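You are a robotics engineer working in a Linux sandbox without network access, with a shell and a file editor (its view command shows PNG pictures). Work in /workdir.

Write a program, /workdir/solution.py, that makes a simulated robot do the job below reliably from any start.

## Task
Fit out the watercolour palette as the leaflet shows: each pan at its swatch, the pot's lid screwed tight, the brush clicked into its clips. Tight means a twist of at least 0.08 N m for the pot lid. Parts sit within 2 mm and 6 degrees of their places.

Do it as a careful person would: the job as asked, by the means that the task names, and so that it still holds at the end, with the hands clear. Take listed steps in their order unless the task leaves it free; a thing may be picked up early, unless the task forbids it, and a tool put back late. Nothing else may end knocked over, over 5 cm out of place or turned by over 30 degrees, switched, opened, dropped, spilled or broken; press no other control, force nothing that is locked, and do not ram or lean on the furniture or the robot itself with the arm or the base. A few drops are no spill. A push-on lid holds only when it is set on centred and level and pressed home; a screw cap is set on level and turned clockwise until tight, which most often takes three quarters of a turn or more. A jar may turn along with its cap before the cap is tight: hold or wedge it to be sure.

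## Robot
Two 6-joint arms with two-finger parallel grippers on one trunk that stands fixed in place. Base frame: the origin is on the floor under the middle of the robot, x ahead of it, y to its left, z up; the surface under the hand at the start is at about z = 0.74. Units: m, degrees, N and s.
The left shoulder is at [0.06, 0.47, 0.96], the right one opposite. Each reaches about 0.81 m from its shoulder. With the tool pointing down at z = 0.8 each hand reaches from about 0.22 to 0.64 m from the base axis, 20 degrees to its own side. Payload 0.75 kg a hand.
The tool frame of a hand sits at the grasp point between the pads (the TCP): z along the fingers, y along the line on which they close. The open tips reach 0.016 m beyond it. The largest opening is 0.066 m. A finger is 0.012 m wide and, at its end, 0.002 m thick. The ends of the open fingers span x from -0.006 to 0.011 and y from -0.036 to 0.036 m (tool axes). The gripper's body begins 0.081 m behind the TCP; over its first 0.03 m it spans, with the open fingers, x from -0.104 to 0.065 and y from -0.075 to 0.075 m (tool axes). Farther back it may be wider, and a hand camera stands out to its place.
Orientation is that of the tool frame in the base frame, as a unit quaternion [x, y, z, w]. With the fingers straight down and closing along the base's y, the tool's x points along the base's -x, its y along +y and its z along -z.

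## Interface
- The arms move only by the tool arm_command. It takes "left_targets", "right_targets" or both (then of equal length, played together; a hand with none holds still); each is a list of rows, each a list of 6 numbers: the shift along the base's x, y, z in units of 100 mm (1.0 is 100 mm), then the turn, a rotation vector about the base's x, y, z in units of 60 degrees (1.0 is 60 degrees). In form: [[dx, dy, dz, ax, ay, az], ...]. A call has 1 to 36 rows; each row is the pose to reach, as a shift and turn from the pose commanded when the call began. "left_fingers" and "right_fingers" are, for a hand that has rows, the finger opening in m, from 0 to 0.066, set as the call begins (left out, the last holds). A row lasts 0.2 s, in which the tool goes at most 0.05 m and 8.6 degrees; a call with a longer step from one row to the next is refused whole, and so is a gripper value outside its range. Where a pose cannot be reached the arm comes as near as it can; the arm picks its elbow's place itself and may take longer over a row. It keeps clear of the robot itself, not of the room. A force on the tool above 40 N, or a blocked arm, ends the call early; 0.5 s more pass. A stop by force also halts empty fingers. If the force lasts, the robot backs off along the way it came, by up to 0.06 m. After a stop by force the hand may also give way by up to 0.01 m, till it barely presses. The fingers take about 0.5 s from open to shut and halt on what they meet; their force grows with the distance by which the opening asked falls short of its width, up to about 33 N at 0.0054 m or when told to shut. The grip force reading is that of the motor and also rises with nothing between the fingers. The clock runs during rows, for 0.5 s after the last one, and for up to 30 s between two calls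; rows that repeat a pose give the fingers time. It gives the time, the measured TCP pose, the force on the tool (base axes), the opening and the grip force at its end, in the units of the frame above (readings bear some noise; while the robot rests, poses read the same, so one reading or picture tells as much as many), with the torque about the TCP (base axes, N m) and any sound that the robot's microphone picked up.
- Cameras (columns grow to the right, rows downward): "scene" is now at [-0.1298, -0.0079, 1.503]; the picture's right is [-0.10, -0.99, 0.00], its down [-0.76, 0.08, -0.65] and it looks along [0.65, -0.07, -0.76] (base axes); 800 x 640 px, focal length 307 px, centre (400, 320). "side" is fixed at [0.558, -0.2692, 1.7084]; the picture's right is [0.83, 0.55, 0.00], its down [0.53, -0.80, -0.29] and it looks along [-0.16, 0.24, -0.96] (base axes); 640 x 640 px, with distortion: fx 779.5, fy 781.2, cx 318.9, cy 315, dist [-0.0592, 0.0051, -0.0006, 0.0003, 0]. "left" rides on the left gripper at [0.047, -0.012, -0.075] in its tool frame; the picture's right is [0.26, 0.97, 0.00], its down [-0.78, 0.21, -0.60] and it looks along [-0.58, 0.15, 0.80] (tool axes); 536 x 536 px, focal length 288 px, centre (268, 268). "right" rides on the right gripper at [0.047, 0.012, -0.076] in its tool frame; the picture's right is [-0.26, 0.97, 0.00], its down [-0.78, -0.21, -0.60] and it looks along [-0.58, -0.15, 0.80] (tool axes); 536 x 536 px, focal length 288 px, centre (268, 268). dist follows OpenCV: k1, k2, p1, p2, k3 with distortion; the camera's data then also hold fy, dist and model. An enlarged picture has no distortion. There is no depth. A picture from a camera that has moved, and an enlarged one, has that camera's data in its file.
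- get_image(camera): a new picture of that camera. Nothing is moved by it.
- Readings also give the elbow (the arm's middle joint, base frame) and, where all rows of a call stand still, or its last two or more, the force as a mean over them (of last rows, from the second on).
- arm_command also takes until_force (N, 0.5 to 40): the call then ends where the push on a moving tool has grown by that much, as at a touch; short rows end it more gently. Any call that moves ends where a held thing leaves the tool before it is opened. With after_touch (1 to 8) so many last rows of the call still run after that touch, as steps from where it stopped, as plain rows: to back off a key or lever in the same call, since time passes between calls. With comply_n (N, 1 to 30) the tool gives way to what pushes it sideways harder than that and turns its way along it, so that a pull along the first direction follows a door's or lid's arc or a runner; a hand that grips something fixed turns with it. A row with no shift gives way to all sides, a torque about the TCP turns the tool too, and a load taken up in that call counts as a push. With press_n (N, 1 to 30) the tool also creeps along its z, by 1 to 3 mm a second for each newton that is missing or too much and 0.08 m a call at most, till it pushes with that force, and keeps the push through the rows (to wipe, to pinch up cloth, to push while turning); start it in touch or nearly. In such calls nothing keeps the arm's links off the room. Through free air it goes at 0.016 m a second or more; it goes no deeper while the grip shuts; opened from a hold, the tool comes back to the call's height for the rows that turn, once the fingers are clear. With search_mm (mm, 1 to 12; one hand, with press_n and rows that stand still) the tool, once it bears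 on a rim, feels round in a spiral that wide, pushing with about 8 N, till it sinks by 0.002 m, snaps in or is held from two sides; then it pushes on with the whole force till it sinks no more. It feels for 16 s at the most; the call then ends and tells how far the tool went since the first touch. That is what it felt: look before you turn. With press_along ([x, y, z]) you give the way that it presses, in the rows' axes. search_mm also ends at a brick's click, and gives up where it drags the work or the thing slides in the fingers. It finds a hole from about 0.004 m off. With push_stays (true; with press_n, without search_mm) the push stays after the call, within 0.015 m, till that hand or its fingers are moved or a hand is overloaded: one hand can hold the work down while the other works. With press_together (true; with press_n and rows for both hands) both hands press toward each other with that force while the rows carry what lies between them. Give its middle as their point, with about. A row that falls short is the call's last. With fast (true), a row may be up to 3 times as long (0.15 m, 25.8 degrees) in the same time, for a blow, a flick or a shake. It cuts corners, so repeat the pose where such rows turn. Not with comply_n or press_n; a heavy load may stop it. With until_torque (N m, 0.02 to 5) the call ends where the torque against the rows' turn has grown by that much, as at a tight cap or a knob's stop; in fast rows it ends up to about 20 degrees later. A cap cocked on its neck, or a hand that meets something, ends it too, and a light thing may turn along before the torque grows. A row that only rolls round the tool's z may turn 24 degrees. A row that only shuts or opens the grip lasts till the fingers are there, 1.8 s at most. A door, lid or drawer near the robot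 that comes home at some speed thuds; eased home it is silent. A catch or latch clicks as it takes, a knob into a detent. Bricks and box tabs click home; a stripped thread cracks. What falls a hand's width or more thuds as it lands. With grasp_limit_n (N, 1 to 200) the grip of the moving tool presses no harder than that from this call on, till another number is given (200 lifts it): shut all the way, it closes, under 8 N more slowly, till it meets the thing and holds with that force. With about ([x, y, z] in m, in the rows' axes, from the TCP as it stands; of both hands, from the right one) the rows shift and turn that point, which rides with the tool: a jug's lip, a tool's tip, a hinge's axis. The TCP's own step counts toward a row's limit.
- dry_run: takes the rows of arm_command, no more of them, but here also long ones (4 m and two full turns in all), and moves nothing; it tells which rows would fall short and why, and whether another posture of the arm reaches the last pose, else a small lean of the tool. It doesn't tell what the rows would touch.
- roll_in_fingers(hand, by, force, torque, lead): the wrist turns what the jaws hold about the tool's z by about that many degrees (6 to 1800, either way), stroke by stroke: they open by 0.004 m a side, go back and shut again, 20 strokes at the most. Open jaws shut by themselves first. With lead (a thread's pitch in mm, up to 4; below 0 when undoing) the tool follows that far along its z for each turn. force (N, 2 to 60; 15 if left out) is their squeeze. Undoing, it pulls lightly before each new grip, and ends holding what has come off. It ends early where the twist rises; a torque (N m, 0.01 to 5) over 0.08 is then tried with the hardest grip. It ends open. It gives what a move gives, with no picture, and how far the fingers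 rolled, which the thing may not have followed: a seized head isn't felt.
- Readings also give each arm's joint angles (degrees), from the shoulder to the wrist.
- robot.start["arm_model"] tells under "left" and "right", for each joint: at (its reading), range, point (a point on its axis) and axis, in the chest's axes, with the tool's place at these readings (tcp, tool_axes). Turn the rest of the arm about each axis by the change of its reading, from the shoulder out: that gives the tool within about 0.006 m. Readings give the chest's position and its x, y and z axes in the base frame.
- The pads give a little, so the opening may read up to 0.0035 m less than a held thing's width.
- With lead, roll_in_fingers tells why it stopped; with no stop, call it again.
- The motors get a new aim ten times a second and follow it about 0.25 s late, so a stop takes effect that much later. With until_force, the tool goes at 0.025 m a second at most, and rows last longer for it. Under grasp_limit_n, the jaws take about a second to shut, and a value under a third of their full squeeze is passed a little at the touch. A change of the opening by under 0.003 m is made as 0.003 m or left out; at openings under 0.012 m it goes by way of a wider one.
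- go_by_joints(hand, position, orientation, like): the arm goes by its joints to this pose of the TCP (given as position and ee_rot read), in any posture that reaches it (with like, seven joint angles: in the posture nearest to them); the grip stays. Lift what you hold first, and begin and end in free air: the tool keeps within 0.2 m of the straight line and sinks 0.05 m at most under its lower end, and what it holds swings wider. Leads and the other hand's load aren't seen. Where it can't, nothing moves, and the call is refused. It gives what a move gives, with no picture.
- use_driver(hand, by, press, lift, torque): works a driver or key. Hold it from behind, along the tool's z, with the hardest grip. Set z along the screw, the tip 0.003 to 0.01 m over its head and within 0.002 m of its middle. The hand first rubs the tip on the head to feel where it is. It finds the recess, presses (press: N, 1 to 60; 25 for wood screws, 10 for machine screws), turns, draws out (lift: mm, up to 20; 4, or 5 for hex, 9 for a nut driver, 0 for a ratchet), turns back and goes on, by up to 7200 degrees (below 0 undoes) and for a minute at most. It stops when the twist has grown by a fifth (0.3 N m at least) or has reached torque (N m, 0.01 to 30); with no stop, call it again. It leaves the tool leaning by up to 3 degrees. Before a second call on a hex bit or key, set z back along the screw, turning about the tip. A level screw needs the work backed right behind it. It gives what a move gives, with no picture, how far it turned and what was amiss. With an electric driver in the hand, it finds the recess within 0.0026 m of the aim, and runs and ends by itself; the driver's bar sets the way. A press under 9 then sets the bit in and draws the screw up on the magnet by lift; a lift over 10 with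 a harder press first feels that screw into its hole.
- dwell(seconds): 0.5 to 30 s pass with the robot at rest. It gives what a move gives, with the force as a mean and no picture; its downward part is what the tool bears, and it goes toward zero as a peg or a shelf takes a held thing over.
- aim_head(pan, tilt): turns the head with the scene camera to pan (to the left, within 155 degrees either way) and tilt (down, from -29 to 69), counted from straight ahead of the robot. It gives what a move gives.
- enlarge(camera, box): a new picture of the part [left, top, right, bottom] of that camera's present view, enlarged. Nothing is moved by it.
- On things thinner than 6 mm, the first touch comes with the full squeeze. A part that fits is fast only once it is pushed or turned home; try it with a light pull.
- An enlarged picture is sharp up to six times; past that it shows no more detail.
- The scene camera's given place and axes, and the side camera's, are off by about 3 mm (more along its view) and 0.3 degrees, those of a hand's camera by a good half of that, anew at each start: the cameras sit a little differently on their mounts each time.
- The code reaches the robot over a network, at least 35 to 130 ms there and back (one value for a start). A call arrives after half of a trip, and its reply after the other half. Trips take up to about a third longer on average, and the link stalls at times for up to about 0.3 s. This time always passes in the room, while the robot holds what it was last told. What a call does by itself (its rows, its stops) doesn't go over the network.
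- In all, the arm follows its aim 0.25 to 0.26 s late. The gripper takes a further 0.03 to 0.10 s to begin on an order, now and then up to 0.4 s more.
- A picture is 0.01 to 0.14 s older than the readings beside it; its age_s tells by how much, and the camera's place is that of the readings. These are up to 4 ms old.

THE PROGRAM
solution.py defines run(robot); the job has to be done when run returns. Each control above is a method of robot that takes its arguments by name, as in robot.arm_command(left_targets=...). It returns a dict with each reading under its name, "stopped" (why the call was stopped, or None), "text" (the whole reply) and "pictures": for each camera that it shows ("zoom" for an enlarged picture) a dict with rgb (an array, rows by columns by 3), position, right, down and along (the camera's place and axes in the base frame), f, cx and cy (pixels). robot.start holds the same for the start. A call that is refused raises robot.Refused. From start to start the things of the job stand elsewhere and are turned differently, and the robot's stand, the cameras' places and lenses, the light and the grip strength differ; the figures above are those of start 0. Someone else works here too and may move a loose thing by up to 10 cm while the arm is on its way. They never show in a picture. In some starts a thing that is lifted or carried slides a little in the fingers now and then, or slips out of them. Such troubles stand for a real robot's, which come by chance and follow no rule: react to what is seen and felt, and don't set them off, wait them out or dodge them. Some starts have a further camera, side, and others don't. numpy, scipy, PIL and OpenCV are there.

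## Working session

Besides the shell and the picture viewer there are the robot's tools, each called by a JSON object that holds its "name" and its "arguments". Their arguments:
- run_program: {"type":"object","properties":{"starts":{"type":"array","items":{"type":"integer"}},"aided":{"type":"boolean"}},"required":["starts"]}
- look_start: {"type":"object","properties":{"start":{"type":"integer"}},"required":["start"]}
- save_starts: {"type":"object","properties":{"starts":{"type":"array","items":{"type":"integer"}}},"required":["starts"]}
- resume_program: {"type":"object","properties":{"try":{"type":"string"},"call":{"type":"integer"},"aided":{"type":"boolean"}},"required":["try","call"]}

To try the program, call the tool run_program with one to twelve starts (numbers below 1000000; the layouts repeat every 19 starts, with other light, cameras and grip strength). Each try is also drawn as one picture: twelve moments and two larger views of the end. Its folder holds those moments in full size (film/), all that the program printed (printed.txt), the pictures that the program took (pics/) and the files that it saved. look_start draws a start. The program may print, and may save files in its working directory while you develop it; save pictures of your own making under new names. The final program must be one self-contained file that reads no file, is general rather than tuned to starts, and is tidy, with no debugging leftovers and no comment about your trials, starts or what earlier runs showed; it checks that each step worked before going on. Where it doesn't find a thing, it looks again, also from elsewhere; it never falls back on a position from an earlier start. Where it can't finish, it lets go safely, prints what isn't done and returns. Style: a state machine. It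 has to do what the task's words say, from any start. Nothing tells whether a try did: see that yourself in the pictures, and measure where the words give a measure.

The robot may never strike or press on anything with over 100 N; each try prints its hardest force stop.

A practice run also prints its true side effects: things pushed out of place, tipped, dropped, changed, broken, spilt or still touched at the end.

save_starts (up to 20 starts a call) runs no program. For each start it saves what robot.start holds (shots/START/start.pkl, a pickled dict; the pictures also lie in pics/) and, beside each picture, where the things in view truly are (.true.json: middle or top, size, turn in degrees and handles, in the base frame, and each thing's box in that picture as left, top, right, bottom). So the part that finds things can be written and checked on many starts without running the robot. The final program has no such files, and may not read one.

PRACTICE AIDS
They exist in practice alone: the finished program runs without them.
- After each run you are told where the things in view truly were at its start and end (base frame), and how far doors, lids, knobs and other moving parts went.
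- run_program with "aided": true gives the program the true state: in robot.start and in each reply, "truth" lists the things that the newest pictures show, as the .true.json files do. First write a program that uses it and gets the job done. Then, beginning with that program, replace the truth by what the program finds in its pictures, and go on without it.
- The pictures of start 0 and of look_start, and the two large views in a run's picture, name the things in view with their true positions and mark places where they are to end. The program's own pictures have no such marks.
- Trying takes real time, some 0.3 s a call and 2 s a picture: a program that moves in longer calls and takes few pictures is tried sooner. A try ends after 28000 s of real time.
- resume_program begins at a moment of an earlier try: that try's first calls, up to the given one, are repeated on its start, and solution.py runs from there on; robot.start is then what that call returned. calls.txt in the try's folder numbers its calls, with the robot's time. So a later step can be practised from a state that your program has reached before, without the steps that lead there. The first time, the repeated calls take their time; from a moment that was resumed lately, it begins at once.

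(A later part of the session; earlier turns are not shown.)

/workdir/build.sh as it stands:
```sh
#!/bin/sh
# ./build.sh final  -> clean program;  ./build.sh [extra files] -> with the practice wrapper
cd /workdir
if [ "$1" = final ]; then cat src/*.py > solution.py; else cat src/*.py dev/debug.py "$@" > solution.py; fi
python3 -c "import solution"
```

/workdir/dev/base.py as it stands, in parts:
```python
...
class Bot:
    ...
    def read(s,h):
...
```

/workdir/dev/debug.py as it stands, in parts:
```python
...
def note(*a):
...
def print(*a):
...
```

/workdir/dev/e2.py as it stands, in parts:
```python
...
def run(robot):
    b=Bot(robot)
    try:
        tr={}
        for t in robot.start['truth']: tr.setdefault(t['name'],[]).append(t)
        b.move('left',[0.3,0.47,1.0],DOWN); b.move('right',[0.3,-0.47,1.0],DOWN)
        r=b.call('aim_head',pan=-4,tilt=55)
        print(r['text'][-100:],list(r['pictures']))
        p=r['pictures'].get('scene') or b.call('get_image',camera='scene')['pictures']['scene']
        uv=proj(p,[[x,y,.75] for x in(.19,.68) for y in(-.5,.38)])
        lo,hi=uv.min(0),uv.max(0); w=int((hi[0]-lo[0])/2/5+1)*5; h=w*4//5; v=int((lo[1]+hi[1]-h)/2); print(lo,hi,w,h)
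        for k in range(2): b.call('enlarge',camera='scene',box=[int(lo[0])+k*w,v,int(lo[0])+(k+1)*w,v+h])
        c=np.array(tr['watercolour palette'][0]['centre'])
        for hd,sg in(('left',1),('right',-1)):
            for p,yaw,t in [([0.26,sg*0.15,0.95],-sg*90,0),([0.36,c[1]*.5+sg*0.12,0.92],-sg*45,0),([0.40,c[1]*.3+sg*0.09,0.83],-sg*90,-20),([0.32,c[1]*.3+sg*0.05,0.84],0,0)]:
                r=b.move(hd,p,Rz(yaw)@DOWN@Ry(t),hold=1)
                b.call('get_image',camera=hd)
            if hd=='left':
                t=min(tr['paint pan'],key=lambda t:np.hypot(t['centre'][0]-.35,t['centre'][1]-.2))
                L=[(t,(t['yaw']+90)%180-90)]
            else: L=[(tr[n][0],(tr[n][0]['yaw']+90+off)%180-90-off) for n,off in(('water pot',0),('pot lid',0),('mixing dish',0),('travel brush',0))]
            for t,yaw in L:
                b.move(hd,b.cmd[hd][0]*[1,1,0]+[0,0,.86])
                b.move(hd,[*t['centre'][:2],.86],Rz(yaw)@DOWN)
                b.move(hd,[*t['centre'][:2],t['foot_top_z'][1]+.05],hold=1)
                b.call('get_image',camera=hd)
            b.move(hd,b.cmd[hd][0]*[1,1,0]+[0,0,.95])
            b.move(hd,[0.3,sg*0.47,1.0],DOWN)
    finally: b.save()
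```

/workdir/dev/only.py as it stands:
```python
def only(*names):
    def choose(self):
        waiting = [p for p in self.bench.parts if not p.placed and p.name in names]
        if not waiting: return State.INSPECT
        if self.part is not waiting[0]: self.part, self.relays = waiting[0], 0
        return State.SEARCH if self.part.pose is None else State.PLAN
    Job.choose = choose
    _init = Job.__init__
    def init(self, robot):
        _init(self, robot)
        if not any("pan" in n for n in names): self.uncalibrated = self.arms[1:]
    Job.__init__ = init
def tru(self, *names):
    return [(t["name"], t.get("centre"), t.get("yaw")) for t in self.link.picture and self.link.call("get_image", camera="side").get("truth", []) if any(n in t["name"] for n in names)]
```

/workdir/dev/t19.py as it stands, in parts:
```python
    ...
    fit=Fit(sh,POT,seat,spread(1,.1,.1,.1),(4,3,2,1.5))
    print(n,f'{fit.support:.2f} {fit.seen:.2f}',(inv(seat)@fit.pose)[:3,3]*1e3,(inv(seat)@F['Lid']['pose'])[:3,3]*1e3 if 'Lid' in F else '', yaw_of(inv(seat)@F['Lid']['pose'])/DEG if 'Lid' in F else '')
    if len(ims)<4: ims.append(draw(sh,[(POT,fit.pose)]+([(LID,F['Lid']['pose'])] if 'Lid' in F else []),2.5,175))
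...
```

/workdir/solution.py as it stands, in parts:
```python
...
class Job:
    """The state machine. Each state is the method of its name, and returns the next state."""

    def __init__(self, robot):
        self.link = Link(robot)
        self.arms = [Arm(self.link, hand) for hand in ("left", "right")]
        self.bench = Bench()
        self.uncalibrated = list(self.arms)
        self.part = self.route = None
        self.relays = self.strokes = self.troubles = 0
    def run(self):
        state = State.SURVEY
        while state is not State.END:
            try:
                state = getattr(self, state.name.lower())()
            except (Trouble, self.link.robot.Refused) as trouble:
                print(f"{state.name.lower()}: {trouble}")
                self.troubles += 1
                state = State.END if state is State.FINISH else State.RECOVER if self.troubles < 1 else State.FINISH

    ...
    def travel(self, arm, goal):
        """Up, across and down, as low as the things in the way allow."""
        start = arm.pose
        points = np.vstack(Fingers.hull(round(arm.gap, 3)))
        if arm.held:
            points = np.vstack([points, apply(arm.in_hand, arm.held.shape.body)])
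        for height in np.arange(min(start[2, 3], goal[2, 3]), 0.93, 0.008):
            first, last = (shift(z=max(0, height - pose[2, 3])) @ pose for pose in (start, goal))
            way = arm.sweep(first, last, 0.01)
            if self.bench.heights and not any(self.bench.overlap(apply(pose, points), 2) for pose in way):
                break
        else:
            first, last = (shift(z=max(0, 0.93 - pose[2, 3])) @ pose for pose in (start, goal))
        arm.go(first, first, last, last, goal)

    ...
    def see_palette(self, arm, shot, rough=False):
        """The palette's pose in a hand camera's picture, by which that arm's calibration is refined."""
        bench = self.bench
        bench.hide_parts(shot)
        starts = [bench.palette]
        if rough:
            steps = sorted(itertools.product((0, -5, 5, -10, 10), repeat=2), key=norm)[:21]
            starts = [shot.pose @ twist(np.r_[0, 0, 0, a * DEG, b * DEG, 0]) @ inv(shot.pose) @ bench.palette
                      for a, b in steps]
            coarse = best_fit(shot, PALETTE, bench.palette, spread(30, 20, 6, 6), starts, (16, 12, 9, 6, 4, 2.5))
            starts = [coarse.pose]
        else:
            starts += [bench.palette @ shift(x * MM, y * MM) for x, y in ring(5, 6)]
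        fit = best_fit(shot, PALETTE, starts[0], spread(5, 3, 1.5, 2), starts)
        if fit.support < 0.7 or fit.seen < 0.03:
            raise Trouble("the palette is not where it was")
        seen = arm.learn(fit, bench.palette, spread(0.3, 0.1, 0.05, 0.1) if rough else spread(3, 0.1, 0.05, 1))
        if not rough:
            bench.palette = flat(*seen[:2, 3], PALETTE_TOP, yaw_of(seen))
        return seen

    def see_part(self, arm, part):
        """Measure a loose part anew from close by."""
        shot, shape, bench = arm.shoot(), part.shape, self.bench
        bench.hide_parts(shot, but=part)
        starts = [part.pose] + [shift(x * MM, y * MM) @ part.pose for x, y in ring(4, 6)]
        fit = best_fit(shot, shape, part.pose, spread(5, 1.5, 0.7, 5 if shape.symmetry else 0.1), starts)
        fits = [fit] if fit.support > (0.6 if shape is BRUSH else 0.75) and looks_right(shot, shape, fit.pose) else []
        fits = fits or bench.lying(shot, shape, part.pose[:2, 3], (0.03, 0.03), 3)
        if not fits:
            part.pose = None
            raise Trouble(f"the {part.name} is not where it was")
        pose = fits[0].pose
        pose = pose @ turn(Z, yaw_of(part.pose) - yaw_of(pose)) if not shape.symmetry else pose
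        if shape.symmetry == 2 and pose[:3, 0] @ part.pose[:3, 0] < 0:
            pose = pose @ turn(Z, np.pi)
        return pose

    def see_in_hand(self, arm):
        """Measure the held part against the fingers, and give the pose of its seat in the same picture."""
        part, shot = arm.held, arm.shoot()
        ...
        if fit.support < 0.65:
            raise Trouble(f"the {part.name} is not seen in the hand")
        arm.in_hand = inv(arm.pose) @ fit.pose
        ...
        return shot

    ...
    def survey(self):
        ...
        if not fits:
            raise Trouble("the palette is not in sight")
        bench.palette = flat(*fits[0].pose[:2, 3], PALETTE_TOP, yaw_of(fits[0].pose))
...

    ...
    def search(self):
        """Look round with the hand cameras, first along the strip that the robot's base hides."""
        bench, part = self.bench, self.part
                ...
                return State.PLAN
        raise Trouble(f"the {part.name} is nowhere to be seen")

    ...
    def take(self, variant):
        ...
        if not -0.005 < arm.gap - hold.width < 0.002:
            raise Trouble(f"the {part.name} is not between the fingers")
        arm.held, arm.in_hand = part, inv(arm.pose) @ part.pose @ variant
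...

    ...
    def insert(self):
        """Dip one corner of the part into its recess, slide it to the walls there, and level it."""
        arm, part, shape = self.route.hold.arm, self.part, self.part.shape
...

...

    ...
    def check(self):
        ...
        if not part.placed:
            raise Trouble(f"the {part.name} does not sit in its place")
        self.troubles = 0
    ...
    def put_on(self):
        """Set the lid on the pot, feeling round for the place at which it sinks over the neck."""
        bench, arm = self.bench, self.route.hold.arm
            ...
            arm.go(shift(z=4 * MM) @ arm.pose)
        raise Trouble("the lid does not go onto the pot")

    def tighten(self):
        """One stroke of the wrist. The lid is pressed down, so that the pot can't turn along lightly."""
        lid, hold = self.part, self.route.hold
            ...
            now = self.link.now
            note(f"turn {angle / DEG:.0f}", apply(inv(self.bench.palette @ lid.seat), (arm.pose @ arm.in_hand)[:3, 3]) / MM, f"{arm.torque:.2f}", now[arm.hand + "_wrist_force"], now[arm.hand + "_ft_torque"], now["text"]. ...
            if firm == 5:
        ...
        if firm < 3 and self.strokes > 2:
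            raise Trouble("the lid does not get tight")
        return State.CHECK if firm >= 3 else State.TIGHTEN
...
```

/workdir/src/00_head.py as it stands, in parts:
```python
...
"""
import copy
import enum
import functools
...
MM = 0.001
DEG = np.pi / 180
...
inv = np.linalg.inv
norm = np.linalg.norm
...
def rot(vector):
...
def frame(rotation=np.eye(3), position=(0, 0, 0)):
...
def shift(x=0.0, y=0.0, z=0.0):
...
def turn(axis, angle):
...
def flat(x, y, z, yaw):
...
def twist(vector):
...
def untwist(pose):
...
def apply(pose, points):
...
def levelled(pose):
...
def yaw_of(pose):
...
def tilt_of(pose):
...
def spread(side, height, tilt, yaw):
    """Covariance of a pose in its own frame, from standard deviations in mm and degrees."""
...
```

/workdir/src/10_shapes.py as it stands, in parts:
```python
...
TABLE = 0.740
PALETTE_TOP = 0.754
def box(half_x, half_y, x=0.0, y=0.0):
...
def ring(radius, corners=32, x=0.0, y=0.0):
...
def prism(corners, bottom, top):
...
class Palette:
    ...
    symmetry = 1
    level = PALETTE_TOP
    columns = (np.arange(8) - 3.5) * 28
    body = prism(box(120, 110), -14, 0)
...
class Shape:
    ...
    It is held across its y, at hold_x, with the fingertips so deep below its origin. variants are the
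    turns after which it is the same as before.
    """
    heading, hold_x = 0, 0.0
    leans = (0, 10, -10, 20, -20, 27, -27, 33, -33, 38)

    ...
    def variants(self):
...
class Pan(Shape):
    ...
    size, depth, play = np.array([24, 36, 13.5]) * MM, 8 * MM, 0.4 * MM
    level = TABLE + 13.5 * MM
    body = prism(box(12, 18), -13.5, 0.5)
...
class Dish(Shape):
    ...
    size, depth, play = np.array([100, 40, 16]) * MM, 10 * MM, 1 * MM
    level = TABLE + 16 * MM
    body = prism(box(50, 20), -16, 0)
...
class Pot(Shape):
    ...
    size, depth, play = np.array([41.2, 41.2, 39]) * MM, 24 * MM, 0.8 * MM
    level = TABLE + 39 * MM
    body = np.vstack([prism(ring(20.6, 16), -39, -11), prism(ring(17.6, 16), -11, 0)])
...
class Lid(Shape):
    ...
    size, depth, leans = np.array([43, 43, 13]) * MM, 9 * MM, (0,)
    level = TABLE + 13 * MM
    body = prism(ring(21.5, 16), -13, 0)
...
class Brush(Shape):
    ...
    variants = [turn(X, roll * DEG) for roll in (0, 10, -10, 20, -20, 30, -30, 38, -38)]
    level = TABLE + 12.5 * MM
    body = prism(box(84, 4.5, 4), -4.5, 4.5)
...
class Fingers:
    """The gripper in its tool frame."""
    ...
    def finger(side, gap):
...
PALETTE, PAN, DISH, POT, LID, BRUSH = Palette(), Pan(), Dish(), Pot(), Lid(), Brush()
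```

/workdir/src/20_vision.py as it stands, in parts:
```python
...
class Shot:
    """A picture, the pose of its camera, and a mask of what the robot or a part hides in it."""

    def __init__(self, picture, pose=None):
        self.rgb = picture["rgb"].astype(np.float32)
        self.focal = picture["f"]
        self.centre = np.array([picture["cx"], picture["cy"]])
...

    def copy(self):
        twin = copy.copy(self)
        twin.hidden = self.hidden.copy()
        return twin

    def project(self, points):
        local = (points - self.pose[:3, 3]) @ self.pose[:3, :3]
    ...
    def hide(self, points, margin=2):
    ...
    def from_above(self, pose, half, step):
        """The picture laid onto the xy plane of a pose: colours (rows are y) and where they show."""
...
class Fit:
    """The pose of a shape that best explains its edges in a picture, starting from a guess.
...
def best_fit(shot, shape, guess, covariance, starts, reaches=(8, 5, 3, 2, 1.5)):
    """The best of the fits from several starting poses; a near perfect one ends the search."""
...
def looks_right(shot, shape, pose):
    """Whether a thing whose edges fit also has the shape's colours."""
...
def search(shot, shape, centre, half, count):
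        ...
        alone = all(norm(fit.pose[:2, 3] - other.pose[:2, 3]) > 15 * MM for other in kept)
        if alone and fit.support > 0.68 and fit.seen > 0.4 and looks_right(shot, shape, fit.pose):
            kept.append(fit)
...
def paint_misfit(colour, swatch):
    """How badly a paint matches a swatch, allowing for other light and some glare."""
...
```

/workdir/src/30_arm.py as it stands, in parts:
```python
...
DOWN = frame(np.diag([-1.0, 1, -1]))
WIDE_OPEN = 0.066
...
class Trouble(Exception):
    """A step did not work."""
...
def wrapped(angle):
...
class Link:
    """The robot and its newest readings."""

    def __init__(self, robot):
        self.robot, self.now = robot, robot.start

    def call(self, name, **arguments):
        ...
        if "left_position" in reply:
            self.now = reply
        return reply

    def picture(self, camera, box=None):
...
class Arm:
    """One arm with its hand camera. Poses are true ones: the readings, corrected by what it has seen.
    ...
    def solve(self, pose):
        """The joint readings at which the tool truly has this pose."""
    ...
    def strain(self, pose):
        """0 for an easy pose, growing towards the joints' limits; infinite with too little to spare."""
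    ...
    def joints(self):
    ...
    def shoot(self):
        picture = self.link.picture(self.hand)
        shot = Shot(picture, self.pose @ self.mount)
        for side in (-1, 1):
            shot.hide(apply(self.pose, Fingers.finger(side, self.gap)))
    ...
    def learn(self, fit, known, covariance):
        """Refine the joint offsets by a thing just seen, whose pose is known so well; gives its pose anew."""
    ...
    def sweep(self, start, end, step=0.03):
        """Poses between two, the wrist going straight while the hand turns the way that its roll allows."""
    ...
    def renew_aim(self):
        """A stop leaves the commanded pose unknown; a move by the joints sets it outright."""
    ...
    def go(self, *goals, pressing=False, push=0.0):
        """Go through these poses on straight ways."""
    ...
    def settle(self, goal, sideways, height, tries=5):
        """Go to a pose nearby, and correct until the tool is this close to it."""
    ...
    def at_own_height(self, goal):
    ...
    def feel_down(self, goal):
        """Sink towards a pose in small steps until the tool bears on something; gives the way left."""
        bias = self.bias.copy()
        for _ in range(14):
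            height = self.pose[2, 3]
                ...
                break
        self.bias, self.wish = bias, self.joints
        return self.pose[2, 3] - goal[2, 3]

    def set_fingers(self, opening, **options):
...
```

View /workdir/v/a.png

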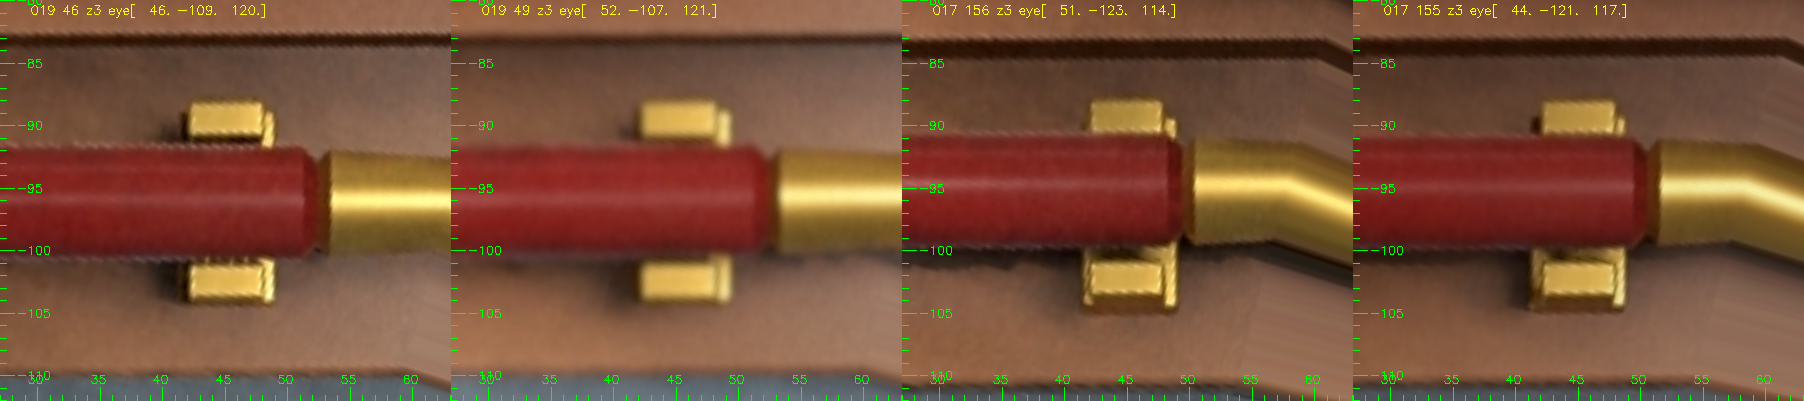

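```bash
cd /workdir && python3 - <<'E'
p='src/00_head.py';s=open(p).read()
s=s.replace("import copy\n","");open(p,'w').write(s)
p='src/20_vision.py';s=open(p).read()
s=s.replace('''    def copy(self):
        twin = copy.copy(self)
        twin.hidden = self.hidden.copy()
        return twin

''','')
s=s.replace('''    def __init__(self, picture, pose=None):
        self.rgb = picture["rgb"].astype(np.float32)
''','''    def __init__(self, picture, pose=None, camera="scene"):
        self.rgb, self.camera = picture["rgb"].astype(np.float32), camera
''')
s=s.replace('''        if alone and fit.support > 0.68 and fit.seen > 0.4''','''        if alone and fit.support > 0.68 and fit.seen > 0.4''')
open(p,'w').write(s)
p='src/30_arm.py';s=open(p).read()
s=s.replace('''    """The robot and its newest readings."""

    def __init__(self, robot):
        self.robot, self.now = robot, robot.start
''','''    """The robot, its newest readings and what it has heard."""

    def __init__(self, robot):
        self.robot, self.now, self.sounds = robot, robot.start, ""
''')
s=s.replace('''            self.now = reply
''','''            self.now = reply
        self.sounds += f" {reply.get('heard') or ''}".rstrip()
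''')
s=s.replace('''        picture = self.link.picture(self.hand)
        shot = Shot(picture, self.pose @ self.mount)
''','''        shot = Shot(self.link.picture(self.hand), self.pose @ self.mount, self.hand)
''')
open(p,'w').write(s)
E
cat > src/40_bench.py <<'E'
# ---------------------------------------------------------------- the bench

BASE_PLATE = prism(box(100, 600, 80), 740, 835)


class Part:
    """A part, with its seat in the palette's frame, and its pose while it lies loose and is known."""

    def __init__(self, name, shape, x, y, z, swatch=None):
        self.name, self.shape, self.swatch = name, shape, swatch
        self.seat = shift(x * MM, y * MM, z * MM)
        self.pose = None
        self.placed = False


class Bench:
    """What is known of the table: the palette, the parts, and the height of all that is in the way."""
    MIDDLE, HALF = np.array([0.44, -0.04]), np.array([0.30, 0.52])

    def __init__(self):
        self.pans = [Part(f"pan {k + 1}", PAN, x, -2, 7.7, k) for k, x in enumerate(PALETTE.columns)]
        self.pot, self.lid = Part("pot", POT, 75, -58, 33.2), Part("lid", LID, 75, -58, 38)
        self.brush = Part("brush", BRUSH, 0, -96, 2.8)
        self.parts = self.pans + [Part("mixing dish", DISH, -50, -54, 10.2), self.pot, self.lid, self.brush]
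        self.palette = None
        self.swatches = {}
        self.clutter = self.heights = None

    def seat(self, part):
        return self.palette @ part.seat

    def where(self, part):
        return self.seat(part) if part.placed else part.pose

    def off_seat(self, part, pose):
        """How far a pose is from the part's seat, sideways and upwards."""
        off = apply(inv(self.seat(part)), pose[:3, 3])
        return norm(off[:2]), off[2]

    def on_palette(self, pose):
        return (abs(apply(inv(self.palette), pose[:3, 3])[:2]) < [0.115, 0.105]).all()

    def on_neck(self, lid_pose):
        sideways, height = self.off_seat(self.lid, lid_pose)
        return self.pot.placed and sideways < 5 * MM and height < 6 * MM

    def hide_placed(self, shot, but=None):
        """Mask the placed parts, except one and what that one covers."""
        for part in self.parts:
            if part.placed and part is not but and not (part is self.pot and but is self.lid):
                shot.hide(apply(self.seat(part), part.shape.body))

    # colours

    def note_swatches(self, shot, palette):
        """Keep the swatches' colours as this camera shows them."""
        colours = self.swatches.setdefault(shot.camera, list(self.swatches.get("scene", [None] * 8)))
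        for k, points in enumerate(PALETTE.swatches):
            colour = shot.colour(palette, points)
            colours[k] = colours[k] if colour is None else colour

    def misfits(self, shot, pose, points=PAN.face):
        """How much worse than its best match a paint matches each swatch."""
        colour = shot.colour(pose, points)
        if colour is None:
            return np.zeros(8)
        swatches = self.swatches.get(shot.camera, self.swatches["scene"])
        misfits = np.array([paint_misfit(colour, swatch) for swatch in swatches])
        return misfits - misfits.min()

    # finding things

    def lying(self, shot, shape, centre, half, count):
        """Fits of the things of this shape that lie on the table or on the palette, the best first."""
        fits = [fit for level in shape.levels for fit in search(shot, shape, (*centre, level), half, count)
                if not self.on_palette(fit.pose)]
        if (abs(self.palette[:2, 3] - centre) < np.add(half, 0.15)).all():
            level = shape.levels[-1] + PALETTE_TOP - TABLE
            fits += [fit for fit in search(shot, shape, (*self.palette[:2, 3], level), (0.15, 0.15), 3)
                     if self.on_palette(fit.pose) and fit.support > 0.8]
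        return sorted(fits, key=lambda fit: -fit.score)

    def forget_gone(self, shot):
        """Forget the loose parts whose places the picture shows without them."""
        for part in self.parts:
            if not part.placed and part.pose is not None:
                fit = Fit(shot, part.shape, part.pose, spread(3, 1, 0.5, 2), (5, 3, 2, 1.5))
                if fit.seen > 0.6 and fit.support < 0.65:
                    part.pose = None

    def register(self, shot, centre, half):
        """Find the missing parts that a picture shows in a box round a point."""
        for part in self.parts:
            if self.where(part) is not None:
                shot.hide(apply(self.where(part), part.shape.body))
        pans = [pan for pan in self.pans if self.where(pan) is None]
        if pans:
            fits = self.lying(shot, PAN, centre, half, len(pans) + 6)
            misfits = np.array([self.misfits(shot, fit.pose) for fit in fits]).reshape(-1, 8)
            misfits = misfits[:, [pan.swatch for pan in pans]]
            for row, column in zip(*linear_sum_assignment(np.minimum(misfits, 10))):
                if misfits[row, column] < 5:
                    pans[column].pose = fits[row].pose
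        for part in self.parts[len(self.pans):]:
            fits = self.lying(shot, part.shape, centre, half, 4) if self.where(part) is None else []
            if fits:
                part.pose = fits[0].pose
                shot.hide(apply(part.pose, part.shape.body))

    # keeping clear

    def map_clutter(self, shot):
        """Take what is neither bare table nor a known thing for low clutter, or far back for the leaflet."""
        shot.hide(apply(self.palette, PALETTE.body), 4)
        for part in self.parts:
            if self.where(part) is not None:
                shot.hide(apply(self.where(part), part.shape.body), 4)
        odd = []
        for level in (PALETTE_TOP, TABLE):
            image, shown = shot.from_above(shift(*self.MIDDLE, level), self.HALF, MM)
            red, green, blue = cv2.GaussianBlur(image, (0, 0), 1.2).transpose(2, 0, 1)
            blueness = (blue - red) / (blue + red + 1)
            odd.append(shown * (np.median(blueness[shown]) - blueness))
        paper = (odd[1] > 0.04) & (green > np.median(green[shown]))
        paper[:, :self.cells([0.57, 0])[1]] = False
        behind = np.cumsum(cv2.morphologyEx(paper.astype(np.uint8), cv2.MORPH_OPEN, np.ones((9, 5))), 1) > 0
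        leaflet = behind * 0.012 + np.cumsum(behind, 1) * MM / np.tan(20 * DEG)
        self.clutter = (TABLE + np.maximum(leaflet, 0.015 * (np.minimum(*odd) > 0.08))).astype(np.float32)

    def cells(self, points):
        cells = np.rint((np.asarray(points)[..., :2] - self.MIDDLE + self.HALF) / MM).astype(int)
        cells = np.clip(cells, 0, np.rint(2 * self.HALF / MM).astype(int))
        return cells[..., 1], cells[..., 0]

    def map_heights(self, but=None):
        """Heights of all but one part: as they are, with a narrow margin, and with a wide one."""
        bodies = [BASE_PLATE, apply(self.palette, PALETTE.shelf), apply(self.palette, PALETTE.insert)]
        bodies += [apply(self.where(part), part.shape.body) for part in self.parts
                   if part is not but and self.where(part) is not None]
        heights = self.clutter.copy()
        for body in sorted(bodies, key=lambda body: body[:, 2].max()):
            hull = cv2.convexHull(np.stack(self.cells(body)[::-1], 1).astype(np.int32))
            cv2.fillConvexPoly(heights, hull, float(body[:, 2].max()))
        self.heights = [heights, cv2.dilate(heights, np.ones((7, 7))), cv2.dilate(heights, np.ones((25, 25))) + 0.01]

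    def overlap(self, points, margin):
        """By how many millimetres these points dip into the heights."""
        return max(0.0, (self.heights[margin][self.cells(points)] - points[:, 2]).max() / MM)

    def crowding(self, tool, gap):
        """0 where the hand has room, growing as it comes close to things or into them."""
        tips, rest = (apply(tool, points) for points in Fingers.hull(gap))
        return (3 * max(0, self.overlap(tips, 0) - 3) + 0.4 * max(0, self.overlap(tips, 1) - 3)
                + 3 * self.overlap(rest, 0) + 0.15 * self.overlap(rest, 2))


E
cat > src/50_plan.py <<'E'
# ---------------------------------------------------------------- planning

HOVER = 0.035
TAKING_ROOM, LEAVING_ROOM = 0.009, 0.006


class Hold:
    """One way for an arm to hold a part. A positive lean brings the hand camera over the part.

    grip is the tool's pose in the part's frame.
    """

    def __init__(self, arm, shape, lean, crosswise):
        self.arm, self.shape, self.crosswise = arm, shape, crosswise
        tool = turn(Z, (shape.heading + 90 * crosswise) * DEG) @ DOWN @ turn(Y, lean * DEG)
        lowest = apply(tool, Fingers.finger(1, 0))[:, 2].min()
        contact = apply(tool, [0 if shape is LID else Fingers.pad, 0, Fingers.tip - 3 * MM])
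        self.grip = shift(shape.hold_x - contact[0], -contact[1], -shape.depth - lowest) @ tool
        self.width = shape.size[0 if crosswise else 1]
        self.cost = (lean / (30 if lean > 0 else 20)) ** 2

    def best_at(self, bench, pose, room=TAKING_ROOM):
        """The cost of using this hold on a part at that pose, and the variant of the pose that gives it."""
        costs = []
        for variant in self.shape.variants:
            tool = pose @ variant @ self.grip
            cost = self.arm.strain(tool) + self.arm.strain(shift(z=HOVER) @ tool) + tilt_of(variant) / (15 * DEG)
            costs.append(cost + bench.crowding(tool, self.width + room) if cost < np.inf else cost)
        return min(costs), self.shape.variants[np.argmin(costs)]


class Route:
    """Take the part, turned by one variant, and bring it to its seat, turned by another, or to a spot."""

    def __init__(self, cost, hold, taken, seated=None, spot=None):
        self.cost, self.hold, self.taken, self.seated, self.spot = cost, hold, taken, seated, spot


class Planner:
    """The routes for one part. kept is the hold that an arm already has on it."""

    def __init__(self, bench, arms, part, kept):
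        self.bench, self.shape = bench, part.shape
        bench.map_heights(but=part)
        holds = [Hold(arm, part.shape, lean, crosswise) for arm in arms for lean in part.shape.leans
                 for crosswise in range(1 + (part.shape is PAN))]
        if kept:
            self.takes = {kept: (0.0, None)}
        else:
            self.takes = {hold: hold.best_at(bench, levelled(part.pose)) for hold in holds}
        self.seats = {hold: hold.best_at(bench, bench.seat(part), LEAVING_ROOM)
                      for hold in holds + [kept] if hold and not hold.crosswise}

    def direct(self):
        return [Route(hold.cost + cost + self.seats[hold][0], hold, taken, self.seats[hold][1])
                for hold, (cost, taken) in self.takes.items() if hold in self.seats]

    def relayed(self):
        """Routes by way of a spot on the table, for where no one hold suits both ends."""
        firsts, seconds = (sorted(ends, key=lambda hold: hold.cost + ends[hold][0])[:3]
                           for ends in (self.takes, self.seats))
        yaws = np.arange(0, 360 / self.shape.symmetry, 30) * DEG if self.shape.symmetry else [0]
        routes = []
        for spot, yaw in itertools.product(self.free_spots({firsts[0].arm, seconds[0].arm}), yaws):
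            pose = spot @ turn(Z, yaw)
            onward = min(hold.cost + hold.best_at(self.bench, pose)[0] + self.seats[hold][0] for hold in seconds)
            for hold in firsts:
                cost, variant = hold.best_at(self.bench, pose)
                cost += 4 + min(onward, 1000) + hold.cost + self.takes[hold][0]
                routes.append(Route(cost, hold, self.takes[hold][1], spot=pose @ variant))
        return routes

    def free_spots(self, arms):
        """Some free places on the table that these arms reach easily."""
        def awkwardness(spot):
            reach = max(abs(norm(spot[:2, 3] - arm.shoulder[:2]) - 0.4) for arm in arms)
            return reach + 2 * max(0, 0.29 - spot[0, 3])

        radius = norm(self.shape.size[:2]) / 2 / MM
        footprint = np.vstack([prism(ring(r), 11, 11) for r in np.linspace(1, radius, 4)])
        spots = [shift(x, y, self.shape.levels[-1]) for x in np.arange(0.25, 0.56, 0.02)
                 for y in np.arange(-0.32, 0.33, 0.02) if not self.bench.overlap(footprint + [x, y, TABLE], 2)]
        return sorted(spots, key=awkwardness)[:12]


def views(bench, arm, point):
    """Poses from which the arm's camera sees a point on the table well, the easiest first."""
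    costs = []
    for heading, lean in itertools.product(range(0, 360, 30), (0, 15, -15, -30)):
        tool = flat(*point, heading * DEG) @ DOWN @ turn(Y, lean * DEG) @ shift(0.05, 0, -0.17)
        cost = arm.strain(tool) + (lean / 30) ** 2 + 30 * max(0, 0.2 - (tool @ arm.mount)[0, 3])
        if cost < np.inf:
            costs.append((cost + bench.crowding(tool, WIDE_OPEN), len(costs), tool))
    return [tool for _, _, tool in sorted(costs)]


E
cat > src/60_job.py <<'E'
# ---------------------------------------------------------------- the job

STROKE = 320 * DEG
PATIENCE = 10


class State(enum.Enum):
    SURVEY = enum.auto()
    CALIBRATE = enum.auto()
    CHOOSE = enum.auto()
    SEARCH = enum.auto()
    PLAN = enum.auto()
    PICK = enum.auto()
    SET_DOWN = enum.auto()
    INSERT = enum.auto()
    PUT_ON = enum.auto()
    TIGHTEN = enum.auto()
    CLIP = enum.auto()
    CHECK = enum.auto()
    INSPECT = enum.auto()
    RECOVER = enum.auto()
    FINISH = enum.auto()
    END = enum.auto()


class Job:
    """The state machine. Each state is the method of its name, and returns the next state."""

    def __init__(self, robot):
        self.link = Link(robot)
        self.arms = [Arm(self.link, hand) for hand in ("left", "right")]
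        self.bench = Bench()
        self.uncalibrated = list(self.arms)
        self.part = self.route = None
        self.troubles = self.troubles_in_hand = self.relays = self.strokes = self.inspections = 0

    def run(self):
        state = State.SURVEY
        while state is not State.END:
            try:
                state = getattr(self, state.name.lower())()
            except (Trouble, self.link.robot.Refused) as trouble:
                print(f"{state.name.lower()}: {trouble}")
                self.troubles += 1
                if state is State.FINISH:
                    state = State.END
                else:
                    state = State.RECOVER if self.troubles < PATIENCE + 3 else State.FINISH
        undone = [part.name for part in self.bench.parts if not part.placed]
        print("Not done: " + ", ".join(undone) if undone else "The palette is fitted out.")

    @property
    def holding(self):
        return any(arm.held for arm in self.arms)

    # moving about

    def travel(self, arm, goal):
        """Up, across and down, as low as the things in the way allow."""
        start = arm.pose
        points = np.vstack(Fingers.hull(round(arm.gap, 3)))
        if arm.held:
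            points = np.vstack([points, apply(arm.in_hand, arm.held.shape.body)])
        for height in [*np.arange(min(start[2, 3], goal[2, 3]), 0.93, 0.008), 0.93]:
            first, last = (shift(z=max(0, height - pose[2, 3])) @ pose for pose in (start, goal))
            way = arm.sweep(first, last, 0.01)
            if self.bench.heights and not any(self.bench.overlap(apply(pose, points), 2) for pose in way):
                break
        arm.go(first, first, last, last, goal)

    def park(self, arm):
        rest = flat(0.28, 0.9 * arm.shoulder[1], 0.96, 0) @ DOWN
        if norm(arm.pose[:3, 3] - rest[:3, 3]) > 0.03:
            self.travel(arm, rest)
        if not arm.aim_known:
            arm.renew_aim()

    def take_turn(self, arm):
        for other in self.arms:
            if other is not arm:
                self.park(other)

    def let_go(self, arm):
        arm.held.pose = arm.pose @ arm.in_hand
        arm.held = None
        arm.set_fingers(arm.gap + LEAVING_ROOM + MM)
        arm.go(shift(z=HOVER) @ arm.pose)

    # looking

    def head_shot(self):
        """The table as the head camera sees it, in two enlarged halves; finds the palette in it."""
        for arm in self.arms:
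            self.park(arm)
        self.link.call("aim_head", pan=-4 + 6 * (self.troubles % 3 - 1) * (self.troubles > 1), tilt=55)
        whole = Shot(self.link.picture("scene"))
        pixels = whole.project(prism(box(240, 480, 460, -40), 740, 760))
        size = np.array(whole.hidden.shape[::-1])
        unit = int(np.ceil(min((np.ptp(pixels, axis=0) / [10, 4]).max(), size[0] // 10)))
        half = np.array([5, 2]) * unit
        left, top = np.clip((pixels.min(0) + pixels.max(0)) / 2 - half, 0, size - 2 * half)
        halves = [self.link.picture("scene", (x, top, x + 5 * unit, top + 4 * unit)) for x in (left, left + 5 * unit)]
        shot = Shot(dict(halves[0], rgb=np.hstack([half["rgb"] for half in halves])))
        shot.hide(BASE_PLATE)
        fits = search(shot, PALETTE, (0.44, -0.06, PALETTE_TOP), (0.25, 0.4), 3)
        if not fits:
            raise Trouble("the palette is not in sight")
        self.bench.palette = flat(*fits[0].pose[:2, 3], PALETTE_TOP, yaw_of(fits[0].pose))
        return shot

    def fit_palette(self, shot, starts):
        fit = best_fit(shot, PALETTE, starts[0], spread(5, 3, 1.5, 2), starts)
        if fit.support < 0.7 or fit.seen < 0.03:
            raise Trouble("the palette is not where it was")
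        return fit

    def see_seat(self, arm, shot):
        """The part's seat by a hand camera's picture of the palette, which also refines the calibration."""
        bench = self.bench
        bench.hide_placed(shot)
        fit = self.fit_palette(shot, [bench.palette @ shift(x * MM, y * MM) for x, y in [(0, 0), *ring(5, 6)]])
        note("swatch", *[f"{bench.misfits(shot, fit.pose, p)[k]:.0f}" for k, p in enumerate(PALETTE.swatches)], f"{fit.support:.2f} {fit.seen:.2f}", untwist(inv(bench.palette) @ fit.pose) * [1e3, 1e3, 1e3, 57, 57, 57])
        seen = arm.learn(fit, bench.palette, spread(3, 0.1, 0.05, 1))
        bench.palette = flat(*seen[:2, 3], PALETTE_TOP, yaw_of(seen))
        return seen @ self.part.seat

    def see_part(self, arm):
        """Measure the loose part anew from close by."""
        shot, part, shape, bench = arm.shoot(), self.part, self.part.shape, self.bench
        bench.hide_placed(shot, but=part)
        starts = [shift(x * MM, y * MM) @ part.pose for x, y in [(0, 0), *ring(4, 6)]]
        fit = best_fit(shot, shape, part.pose, spread(5, 1.5, 0.7, 5 if shape.symmetry else 0.1), starts)
        fits = [fit] if fit.support > 0.7 and looks_right(shot, shape, fit.pose) else []
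        fits = fits or bench.lying(shot, shape, part.pose[:2, 3], (0.03, 0.03), 3)
        if not fits:
            part.pose = None
            raise Trouble(f"the {part.name} is not where it was")
        pose = fits[0].pose
        if shape is PAN:
            note("paint", part.swatch, bench.misfits(shot, pose))
        turned = wrapped(yaw_of(pose) - yaw_of(part.pose))
        period = 2 * np.pi / shape.symmetry if shape.symmetry else 1e-6
        return pose @ turn(Z, -period * round(turned / period))

    def see_in_hand(self, arm):
        """Measure the held part against the fingers; gives the picture, with the part masked."""
        part, shot = arm.held, arm.shoot()
        if arm.gap < self.route.hold.width - 0.005:
            raise Trouble(f"the {part.name} has slipped out of the fingers")
        to_part = np.kron(np.eye(2), arm.in_hand[:3, :3].T)
        loose = 0.3 if part.shape is BRUSH else 1
        slip = np.diag(np.r_[np.array([2, 0.5, 1.5 * loose]) * MM, np.array([0.7, 3 * loose, 0.7]) * DEG] ** 2)
        starts = [arm.pose @ shift(x * MM, 0, z * MM) @ arm.in_hand for x, z in [(0, 0), *ring(3, 6)]]
        fit = best_fit(shot, part.shape, starts[0], to_part @ slip @ to_part.T, starts)
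        note("in hand", part.name, f"{fit.support:.2f} {fit.seen:.2f}", untwist(inv(arm.pose) @ fit.pose @ inv(arm.in_hand)) * [1e3, 1e3, 1e3, 57, 57, 57])
        if fit.support < 0.65:
            raise Trouble(f"the {part.name} is not seen in the hand")
        arm.in_hand = inv(arm.pose) @ fit.pose
        shot.hide(apply(fit.pose, part.shape.body), 4)
        return shot

    def aim_at_seat(self, arm):
        """The tool's pose that would seat the held part, by a new picture of both."""
        return self.see_seat(arm, self.see_in_hand(arm)) @ self.route.seated @ inv(arm.in_hand)

    def go_over_seat(self, arm):
        self.travel(arm, shift(z=0.02) @ self.bench.seat(self.part) @ self.route.seated @ inv(arm.in_hand))

    def wound_back(self, arm, tool):
        """The turn of the lid under this tool pose that leaves the wrist a whole stroke."""
        return turn(Z, arm.solve(tool)[5] + STROKE / 2)

    # states

    def survey(self):
        """Find the palette, the loose parts and what else stands about."""
        bench, shot = self.bench, self.head_shot()
        bench.note_swatches(shot, bench.palette)
        bench.forget_gone(shot)
        if not self.holding:
            bench.register(shot, bench.MIDDLE, (0.26, 0.48))
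            bench.map_clutter(shot)
        bench.map_heights()
        return State.CALIBRATE if self.uncalibrated else State.CHOOSE

    def calibrate(self):
        """Look at the palette from two sides, to learn how far an arm's joints are from their readings."""
        bench, arm = self.bench, self.uncalibrated[0]
        self.take_turn(arm)
        poses = views(bench, arm, bench.palette[:3, 3])
        poses[1:] = [pose for pose in poses if pose[:2, 1] @ poses[0][:2, 1] < 0.2][:1]
        for pose in poses:
            self.travel(arm, pose)
            shot = arm.shoot()
            swings = sorted(itertools.product((0, -5, 5, -10, 10), repeat=2), key=norm)[:21]
            starts = [shot.pose @ twist(np.r_[0, 0, 0, a * DEG, b * DEG, 0]) @ inv(shot.pose) @ bench.palette
                      for a, b in swings]
            rough = best_fit(shot, PALETTE, bench.palette, spread(30, 20, 6, 6), starts, (16, 12, 9, 6, 4, 2.5))
            fit = self.fit_palette(shot, [rough.pose])
            bench.note_swatches(shot, fit.pose)
            arm.learn(fit, bench.palette, spread(0.3, 0.1, 0.05, 0.1))
        self.uncalibrated.pop(0)
        return State.CALIBRATE if self.uncalibrated else State.CHOOSE

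    def choose(self):
        waiting = [part for part in self.bench.parts if not part.placed]
        if not waiting:
            return State.INSPECT
        if self.part is not waiting[0]:
            self.part, self.relays = waiting[0], 0
        if self.holding:
            return State.PLAN
        if self.troubles >= PATIENCE:
            return State.FINISH
        return State.SEARCH if self.part.pose is None else State.PLAN

    def search(self):
        """Look round with the hand cameras, first along the strip that the robot's base hides."""
        bench, part = self.bench, self.part
        bench.map_heights()
        for x, y in itertools.product((0.23, 0.38, 0.53), (0.2, 0, -0.18, -0.36)[::1 if part.shape is PAN else -1]):
            arm = self.arms[y < 0]
            poses = views(bench, arm, (x, y, TABLE))
            if poses:
                self.take_turn(arm)
                self.travel(arm, poses[self.troubles % len(poses)])
                bench.register(arm.shoot(), (x, y), (0.1, 0.14))
            if part.pose is not None:
                return State.PLAN
        raise Trouble(f"the {part.name} is nowhere to be seen")

    def plan(self):
        """Choose the arm, the hold and the route. A held part that keeps giving trouble is laid down."""
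        planner = Planner(self.bench, self.arms, self.part, self.route.hold if self.holding else None)
        lay_down = self.holding and (self.troubles_in_hand > 1 or self.troubles >= PATIENCE)
        routes = [] if lay_down else planner.direct()
        if lay_down or self.relays < 3 and self.part is not self.bench.brush and all(r.cost > 4 for r in routes):
            routes += planner.relayed()
        routes = [route for route in routes if route.cost < np.inf]
        if not routes:
            raise Trouble(f"the {self.part.name} or its place is out of reach")
        self.route = min(routes, key=lambda route: route.cost)
        return self.onward() if self.holding else State.PICK

    def onward(self):
        """The state that follows once the part is in the hand."""
        arm = self.route.hold.arm
        if self.part is self.bench.lid and self.bench.on_neck(arm.pose @ arm.in_hand):
            return State.TIGHTEN
        if self.route.spot is not None:
            return State.SET_DOWN
        return {LID: State.PUT_ON, BRUSH: State.CLIP}.get(self.part.shape, State.INSERT)

    def pick(self):
        """Come down on the part in two steps, measuring it before each, and grip it."""
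        part, hold = self.part, self.route.hold
        arm, tool = hold.arm, self.route.taken @ hold.grip
        self.take_turn(arm)
        arm.set_fingers(hold.width + TAKING_ROOM)
        self.travel(arm, shift(z=HOVER) @ levelled(part.pose) @ tool)
        for height, closeness in ((part.shape.depth + 5 * MM, 3 * MM), (0, 1.2 * MM)):
            planned, part.pose = part.pose, self.see_part(arm)
            moved = untwist(inv(planned) @ part.pose)
            if norm(moved[:3]) > 0.015 or abs(moved[5]) > 15 * DEG:
                raise Trouble(f"the {part.name} has been moved")
            arm.settle(shift(z=height) @ levelled(part.pose) @ tool, 1.8 * MM, closeness)
        arm.set_fingers(0, grasp_limit_n=part.shape.squeeze)
        if not -0.005 < arm.gap - hold.width < 0.002:
            raise Trouble(f"the {part.name} is not between the fingers")
        arm.held, arm.in_hand = part, inv(arm.pose) @ part.pose @ self.route.taken
        arm.in_hand[1, 3] = 0
        part.pose, self.troubles_in_hand = None, 0
        return self.onward()

    def set_down(self):
        arm = self.route.hold.arm
        goal = self.route.spot @ inv(arm.in_hand)
        self.travel(arm, shift(z=10 * MM) @ goal)
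        arm.feel_down(shift(z=-5 * MM) @ goal)
        self.let_go(arm)
        self.part.pose = flat(*self.part.pose[:2, 3], self.route.spot[2, 3], yaw_of(self.part.pose))
        self.relays += 1
        return State.CHOOSE

    def insert(self):
        """Dip one corner of the part into its recess, slide it to the walls there, and level it."""
        arm, shape = self.route.hold.arm, self.part.shape
        self.go_over_seat(arm)
        side = np.where(apply(inv(self.bench.seat(self.part) @ self.route.seated), arm.shoulder)[:2] > 0, 1, -1)
        corner = np.r_[side * shape.size[:2] / (2 if shape.symmetry else 2.83), -shape.size[2]]
        slope = 2.5 * MM / (2 * corner[:2])

        def tool(inward, height, share=1.0):
            tilt = frame(rot(np.array([-slope[1], slope[0], 0]) * share))
            offset = np.r_[side * (shape.play - inward * MM), height * MM]
            return goal @ arm.in_hand @ shift(*corner + offset) @ tilt @ shift(*-corner) @ inv(arm.in_hand)

        goal = self.aim_at_seat(arm)
        arm.go(tool(2.5, 16), tool(2.5, 9))
        arm.settle(tool(2.5, 9), 1.5 * MM, 2 * MM)
        goal = self.aim_at_seat(arm)
        arm.settle(tool(2.5, 8.5), MM, 2 * MM)
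        arm.go(tool(2.5, 5), tool(2.5, 2), tool(2.5, 2), tool(0.5, 2), tool(-1.5, 2), tool(-1.5, 1.5),
               tool(-1.2, 1, 0.6), tool(-0.8, 0.5, 0.3), tool(0, 0, 0), tool(0.3, -1, 0), pressing=True)
        note("inserted", untwist(inv(goal @ arm.in_hand) @ arm.pose @ arm.in_hand) * [1e3, 1e3, 1e3, 57, 57, 57], arm.force)
        self.let_go(arm)
        return State.CHECK

    def put_on(self):
        """Set the lid on the pot, feeling round for the place at which it sinks over the neck."""
        arm = self.route.hold.arm
        self.route.seated = self.wound_back(arm, self.bench.seat(self.part) @ inv(arm.in_hand))
        self.go_over_seat(arm)
        arm.go(shift(z=12 * MM) @ self.aim_at_seat(arm))
        for x, y in [(0, 0), (0, 0), *ring(1.2, 5), *ring(2.2, 7)]:
            goal = shift(x * MM, y * MM) @ self.aim_at_seat(arm)
            arm.settle(shift(z=11 * MM) @ goal, 0.7 * MM, 1.5 * MM)
            arm.feel_down(goal)
            note("entry", round(x, 1), round(y, 1), apply(inv(self.bench.seat(self.part)), (arm.pose @ arm.in_hand)[:3, 3]) / MM)
            if self.bench.on_neck(arm.pose @ arm.in_hand):
                self.strokes = 0
                return State.TIGHTEN
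            arm.go(shift(z=4 * MM) @ arm.pose)
        raise Trouble("the lid does not go onto the pot")

    def tighten(self):
        """One stroke of the wrist. The lid is pressed down, so that the pot can't turn along lightly."""
        lid, hold = self.part, self.route.hold
        arm, twists, tight = hold.arm, [], False
        start = levelled(arm.pose @ arm.in_hand)
        for angle in np.arange(40 * DEG, STROKE / 2 - arm.joints[5] + 5 * DEG, 40 * DEG):
            arm.go(arm.at_own_height(start @ turn(Z, -angle) @ inv(arm.in_hand)), pressing=True, push=20)
            twists.append(arm.torque)
            note(f"turn {angle / DEG:.0f}", apply(inv(self.bench.seat(lid)), (arm.pose @ arm.in_hand)[:3, 3]) / MM, f"{arm.torque:.2f}", arm.force)
            tight = len(twists) >= 4 and np.median(twists[-4:]) > 0.16 and min(twists[-4:]) > 0.1
            if tight:
                break
        arm.go(arm.pose)
        self.let_go(arm)
        if tight:
            return State.CHECK
        self.strokes += 1
        if self.strokes > 4:
            raise Trouble("the lid does not get tight")
        self.route.taken = self.wound_back(arm, levelled(lid.pose) @ hold.grip)
        return State.PICK

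    def clip(self):
        """Lay the brush in its clips, and press until it is heard to snap in."""
        arm = self.route.hold.arm
        self.go_over_seat(arm)
        arm.go(shift(z=9 * MM) @ self.aim_at_seat(arm))
        self.link.sounds = ""
        for _ in range(8):
            goal = self.aim_at_seat(arm)
            arm.settle(shift(z=7 * MM) @ goal, MM, 2 * MM)
            arm.feel_down(shift(z=-4 * MM) @ goal)
            note("touch", untwist(inv(goal @ arm.in_hand) @ arm.pose @ arm.in_hand) * [1e3, 1e3, 1e3, 57, 57, 57], arm.force, self.link.sounds)
            for push in (9, 12, 15, 18, 21):
                if "snap" not in self.link.sounds and norm((arm.pose - goal)[:2, 3]) < 1.5 * MM:
                    arm.go(arm.pose, pressing=True, push=push)
                    note("press", push, untwist(inv(goal @ arm.in_hand) @ arm.pose @ arm.in_hand) * [1e3, 1e3, 1e3, 57, 57, 57], arm.force, self.link.sounds)
            arm.go(arm.pose)
            if "snap" in self.link.sounds:
                self.let_go(arm)
                self.part.pose = goal @ arm.in_hand
                return State.CHECK
            arm.go(shift(z=9 * MM) @ arm.pose)
        raise Trouble("the brush does not snap in")

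    def check(self):
        """Measure the part just let go against the palette, in one picture."""
        arm, part, bench = self.route.hold.arm, self.part, self.bench
        shot = arm.shoot()
        bench.hide_placed(shot, but=part)
        doubt = spread(3, 0.5, 0.5, 2) if part is bench.brush else spread(3, 4, 8, 4 if part.shape.symmetry else 0.1)
        starts = [part.pose] + [part.pose @ shift(x * MM, y * MM, 3 * MM) for x, y in ring(2, 4)]
        fit = best_fit(shot, part.shape, part.pose, doubt, starts)
        shot.hide(apply(fit.pose, part.shape.body), 4)
        relative = inv(arm.pose) @ fit.pose
        seat = self.see_seat(arm, shot)
        part.pose = arm.pose @ relative
        off = inv(seat) @ part.pose
        tilt = np.arcsin(abs(off[2, 0])) if part is bench.brush else tilt_of(off)
        note("check", part.name, f"{fit.support:.2f}", off[:3, 3] / MM, f"{tilt / DEG:.1f}")
        if fit.support < 0.7 or norm(off[:2, 3]) > 1.8 * MM or abs(off[2, 3]) > 2 * MM or tilt > 3 * DEG:
            raise Trouble(f"the {part.name} does not sit in its place")
        if part is bench.pot:
            bench.lid.seat[:2, 3] = (part.seat @ off)[:2, 3]
        part.placed, part.pose, self.troubles = True, None, 0
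        return State.CHOOSE

    def inspect(self):
        """With the hands clear, see that the pans and the dish are still in their places."""
        bench, shot = self.bench, self.head_shot()
        self.inspections += 1
        for part in bench.parts:
            fit = Fit(shot, part.shape, bench.seat(part), spread(2, 0.3, 0.3, 2), (5, 3, 2, 1.5))
            note("inspect", part.name, f"{fit.support:.2f}", apply(inv(bench.seat(part)), fit.pose[:3, 3]) / MM, bench.misfits(shot, fit.pose)[part.swatch] if part.shape is PAN else "")
        return State.FINISH

    def recover(self):
        """Free the hands, keeping hold of a part that can be lifted, and look at everything anew."""
        for arm in self.arms:
            if arm.held and arm.gap < self.route.hold.width - 0.005:
                arm.held = None
            elif arm.held is self.bench.lid and self.bench.on_neck(arm.pose @ arm.in_hand):
                self.let_go(arm)
            elif not arm.held and arm.pose[2, 3] < 0.82:
                arm.set_fingers(arm.gap + LEAVING_ROOM)
            if arm.pose[2, 3] < 0.82:
                arm.go(shift(z=HOVER) @ arm.pose)
        self.troubles_in_hand += self.holding
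        return State.SURVEY

    def finish(self):
        """Lower what is still held until it rests, and take both hands clear."""
        for arm in self.arms:
            if arm.held:
                floor = shift(z=TABLE - apply(arm.pose @ arm.in_hand, arm.held.shape.body)[:, 2].min()) @ arm.pose
                arm.feel_down(floor)
                self.let_go(arm)
            self.park(arm)
        return State.END


def run(robot):
    Job(robot).run()
E
python3 - <<'E'
p='/workdir/src/10_shapes.py';s=open(p).read()
s=s.replace("    level = PALETTE_TOP\n","")
s=s.replace("    level = TABLE + 13.5 * MM","    levels = [TABLE + 13.5 * MM]").replace("    level = TABLE + 16 * MM","    levels = [TABLE + 16 * MM]").replace("    level = TABLE + 39 * MM","    levels = [TABLE + 39 * MM]")
s=s.replace("    level = TABLE + 13 * MM","    levels, squeeze = [TABLE + 13 * MM], 30").replace("    level = TABLE + 12.5 * MM","    levels, squeeze = [TABLE + 12.5 * MM, TABLE + 4.5 * MM], 33")
s=s.replace("    heading, hold_x = 0, 0.0\n","    heading, hold_x, squeeze = 0, 0.0, 15\n")
s=s.replace('''    turns after which it is the same as before.
''','''    turns after which it is the same as before, and levels the heights at which it may lie.
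''')
open(p,'w').write(s)
p='/workdir/src/30_arm.py';s=open(p).read()
s=s.replace('''until the tool bears on something; gives the way left."""
        bias = self.bias.copy()
        for _ in range(14):''','''until the tool is there or bears on something."""
        bias = self.bias.copy()
        for _ in range(10 + int((self.pose - goal)[2, 3] / (2 * MM))):''').replace('''        self.bias, self.wish = bias, self.joints
        return self.pose[2, 3] - goal[2, 3]
''','''        self.bias, self.wish = bias, self.joints
''')
open(p,'w').write(s)
p='/workdir/dev/only.py';s=open(p).read()
open(p,'w').write('''def only(*names):
    _init = Job.__init__
    def init(self, robot):
        _init(self, robot)
        if not any("pan" in n for n in names): self.uncalibrated = self.arms[1:]
    Job.__init__ = init
    _choose = Job.choose
    def choose(self):
        every = self.bench.parts; self.bench.parts = [p for p in every if p.name in names]
        try: return _choose(self)
        finally: self.bench.parts = every
    Job.choose = choose
''')
E
./build.sh
```

```text
(no output)
```

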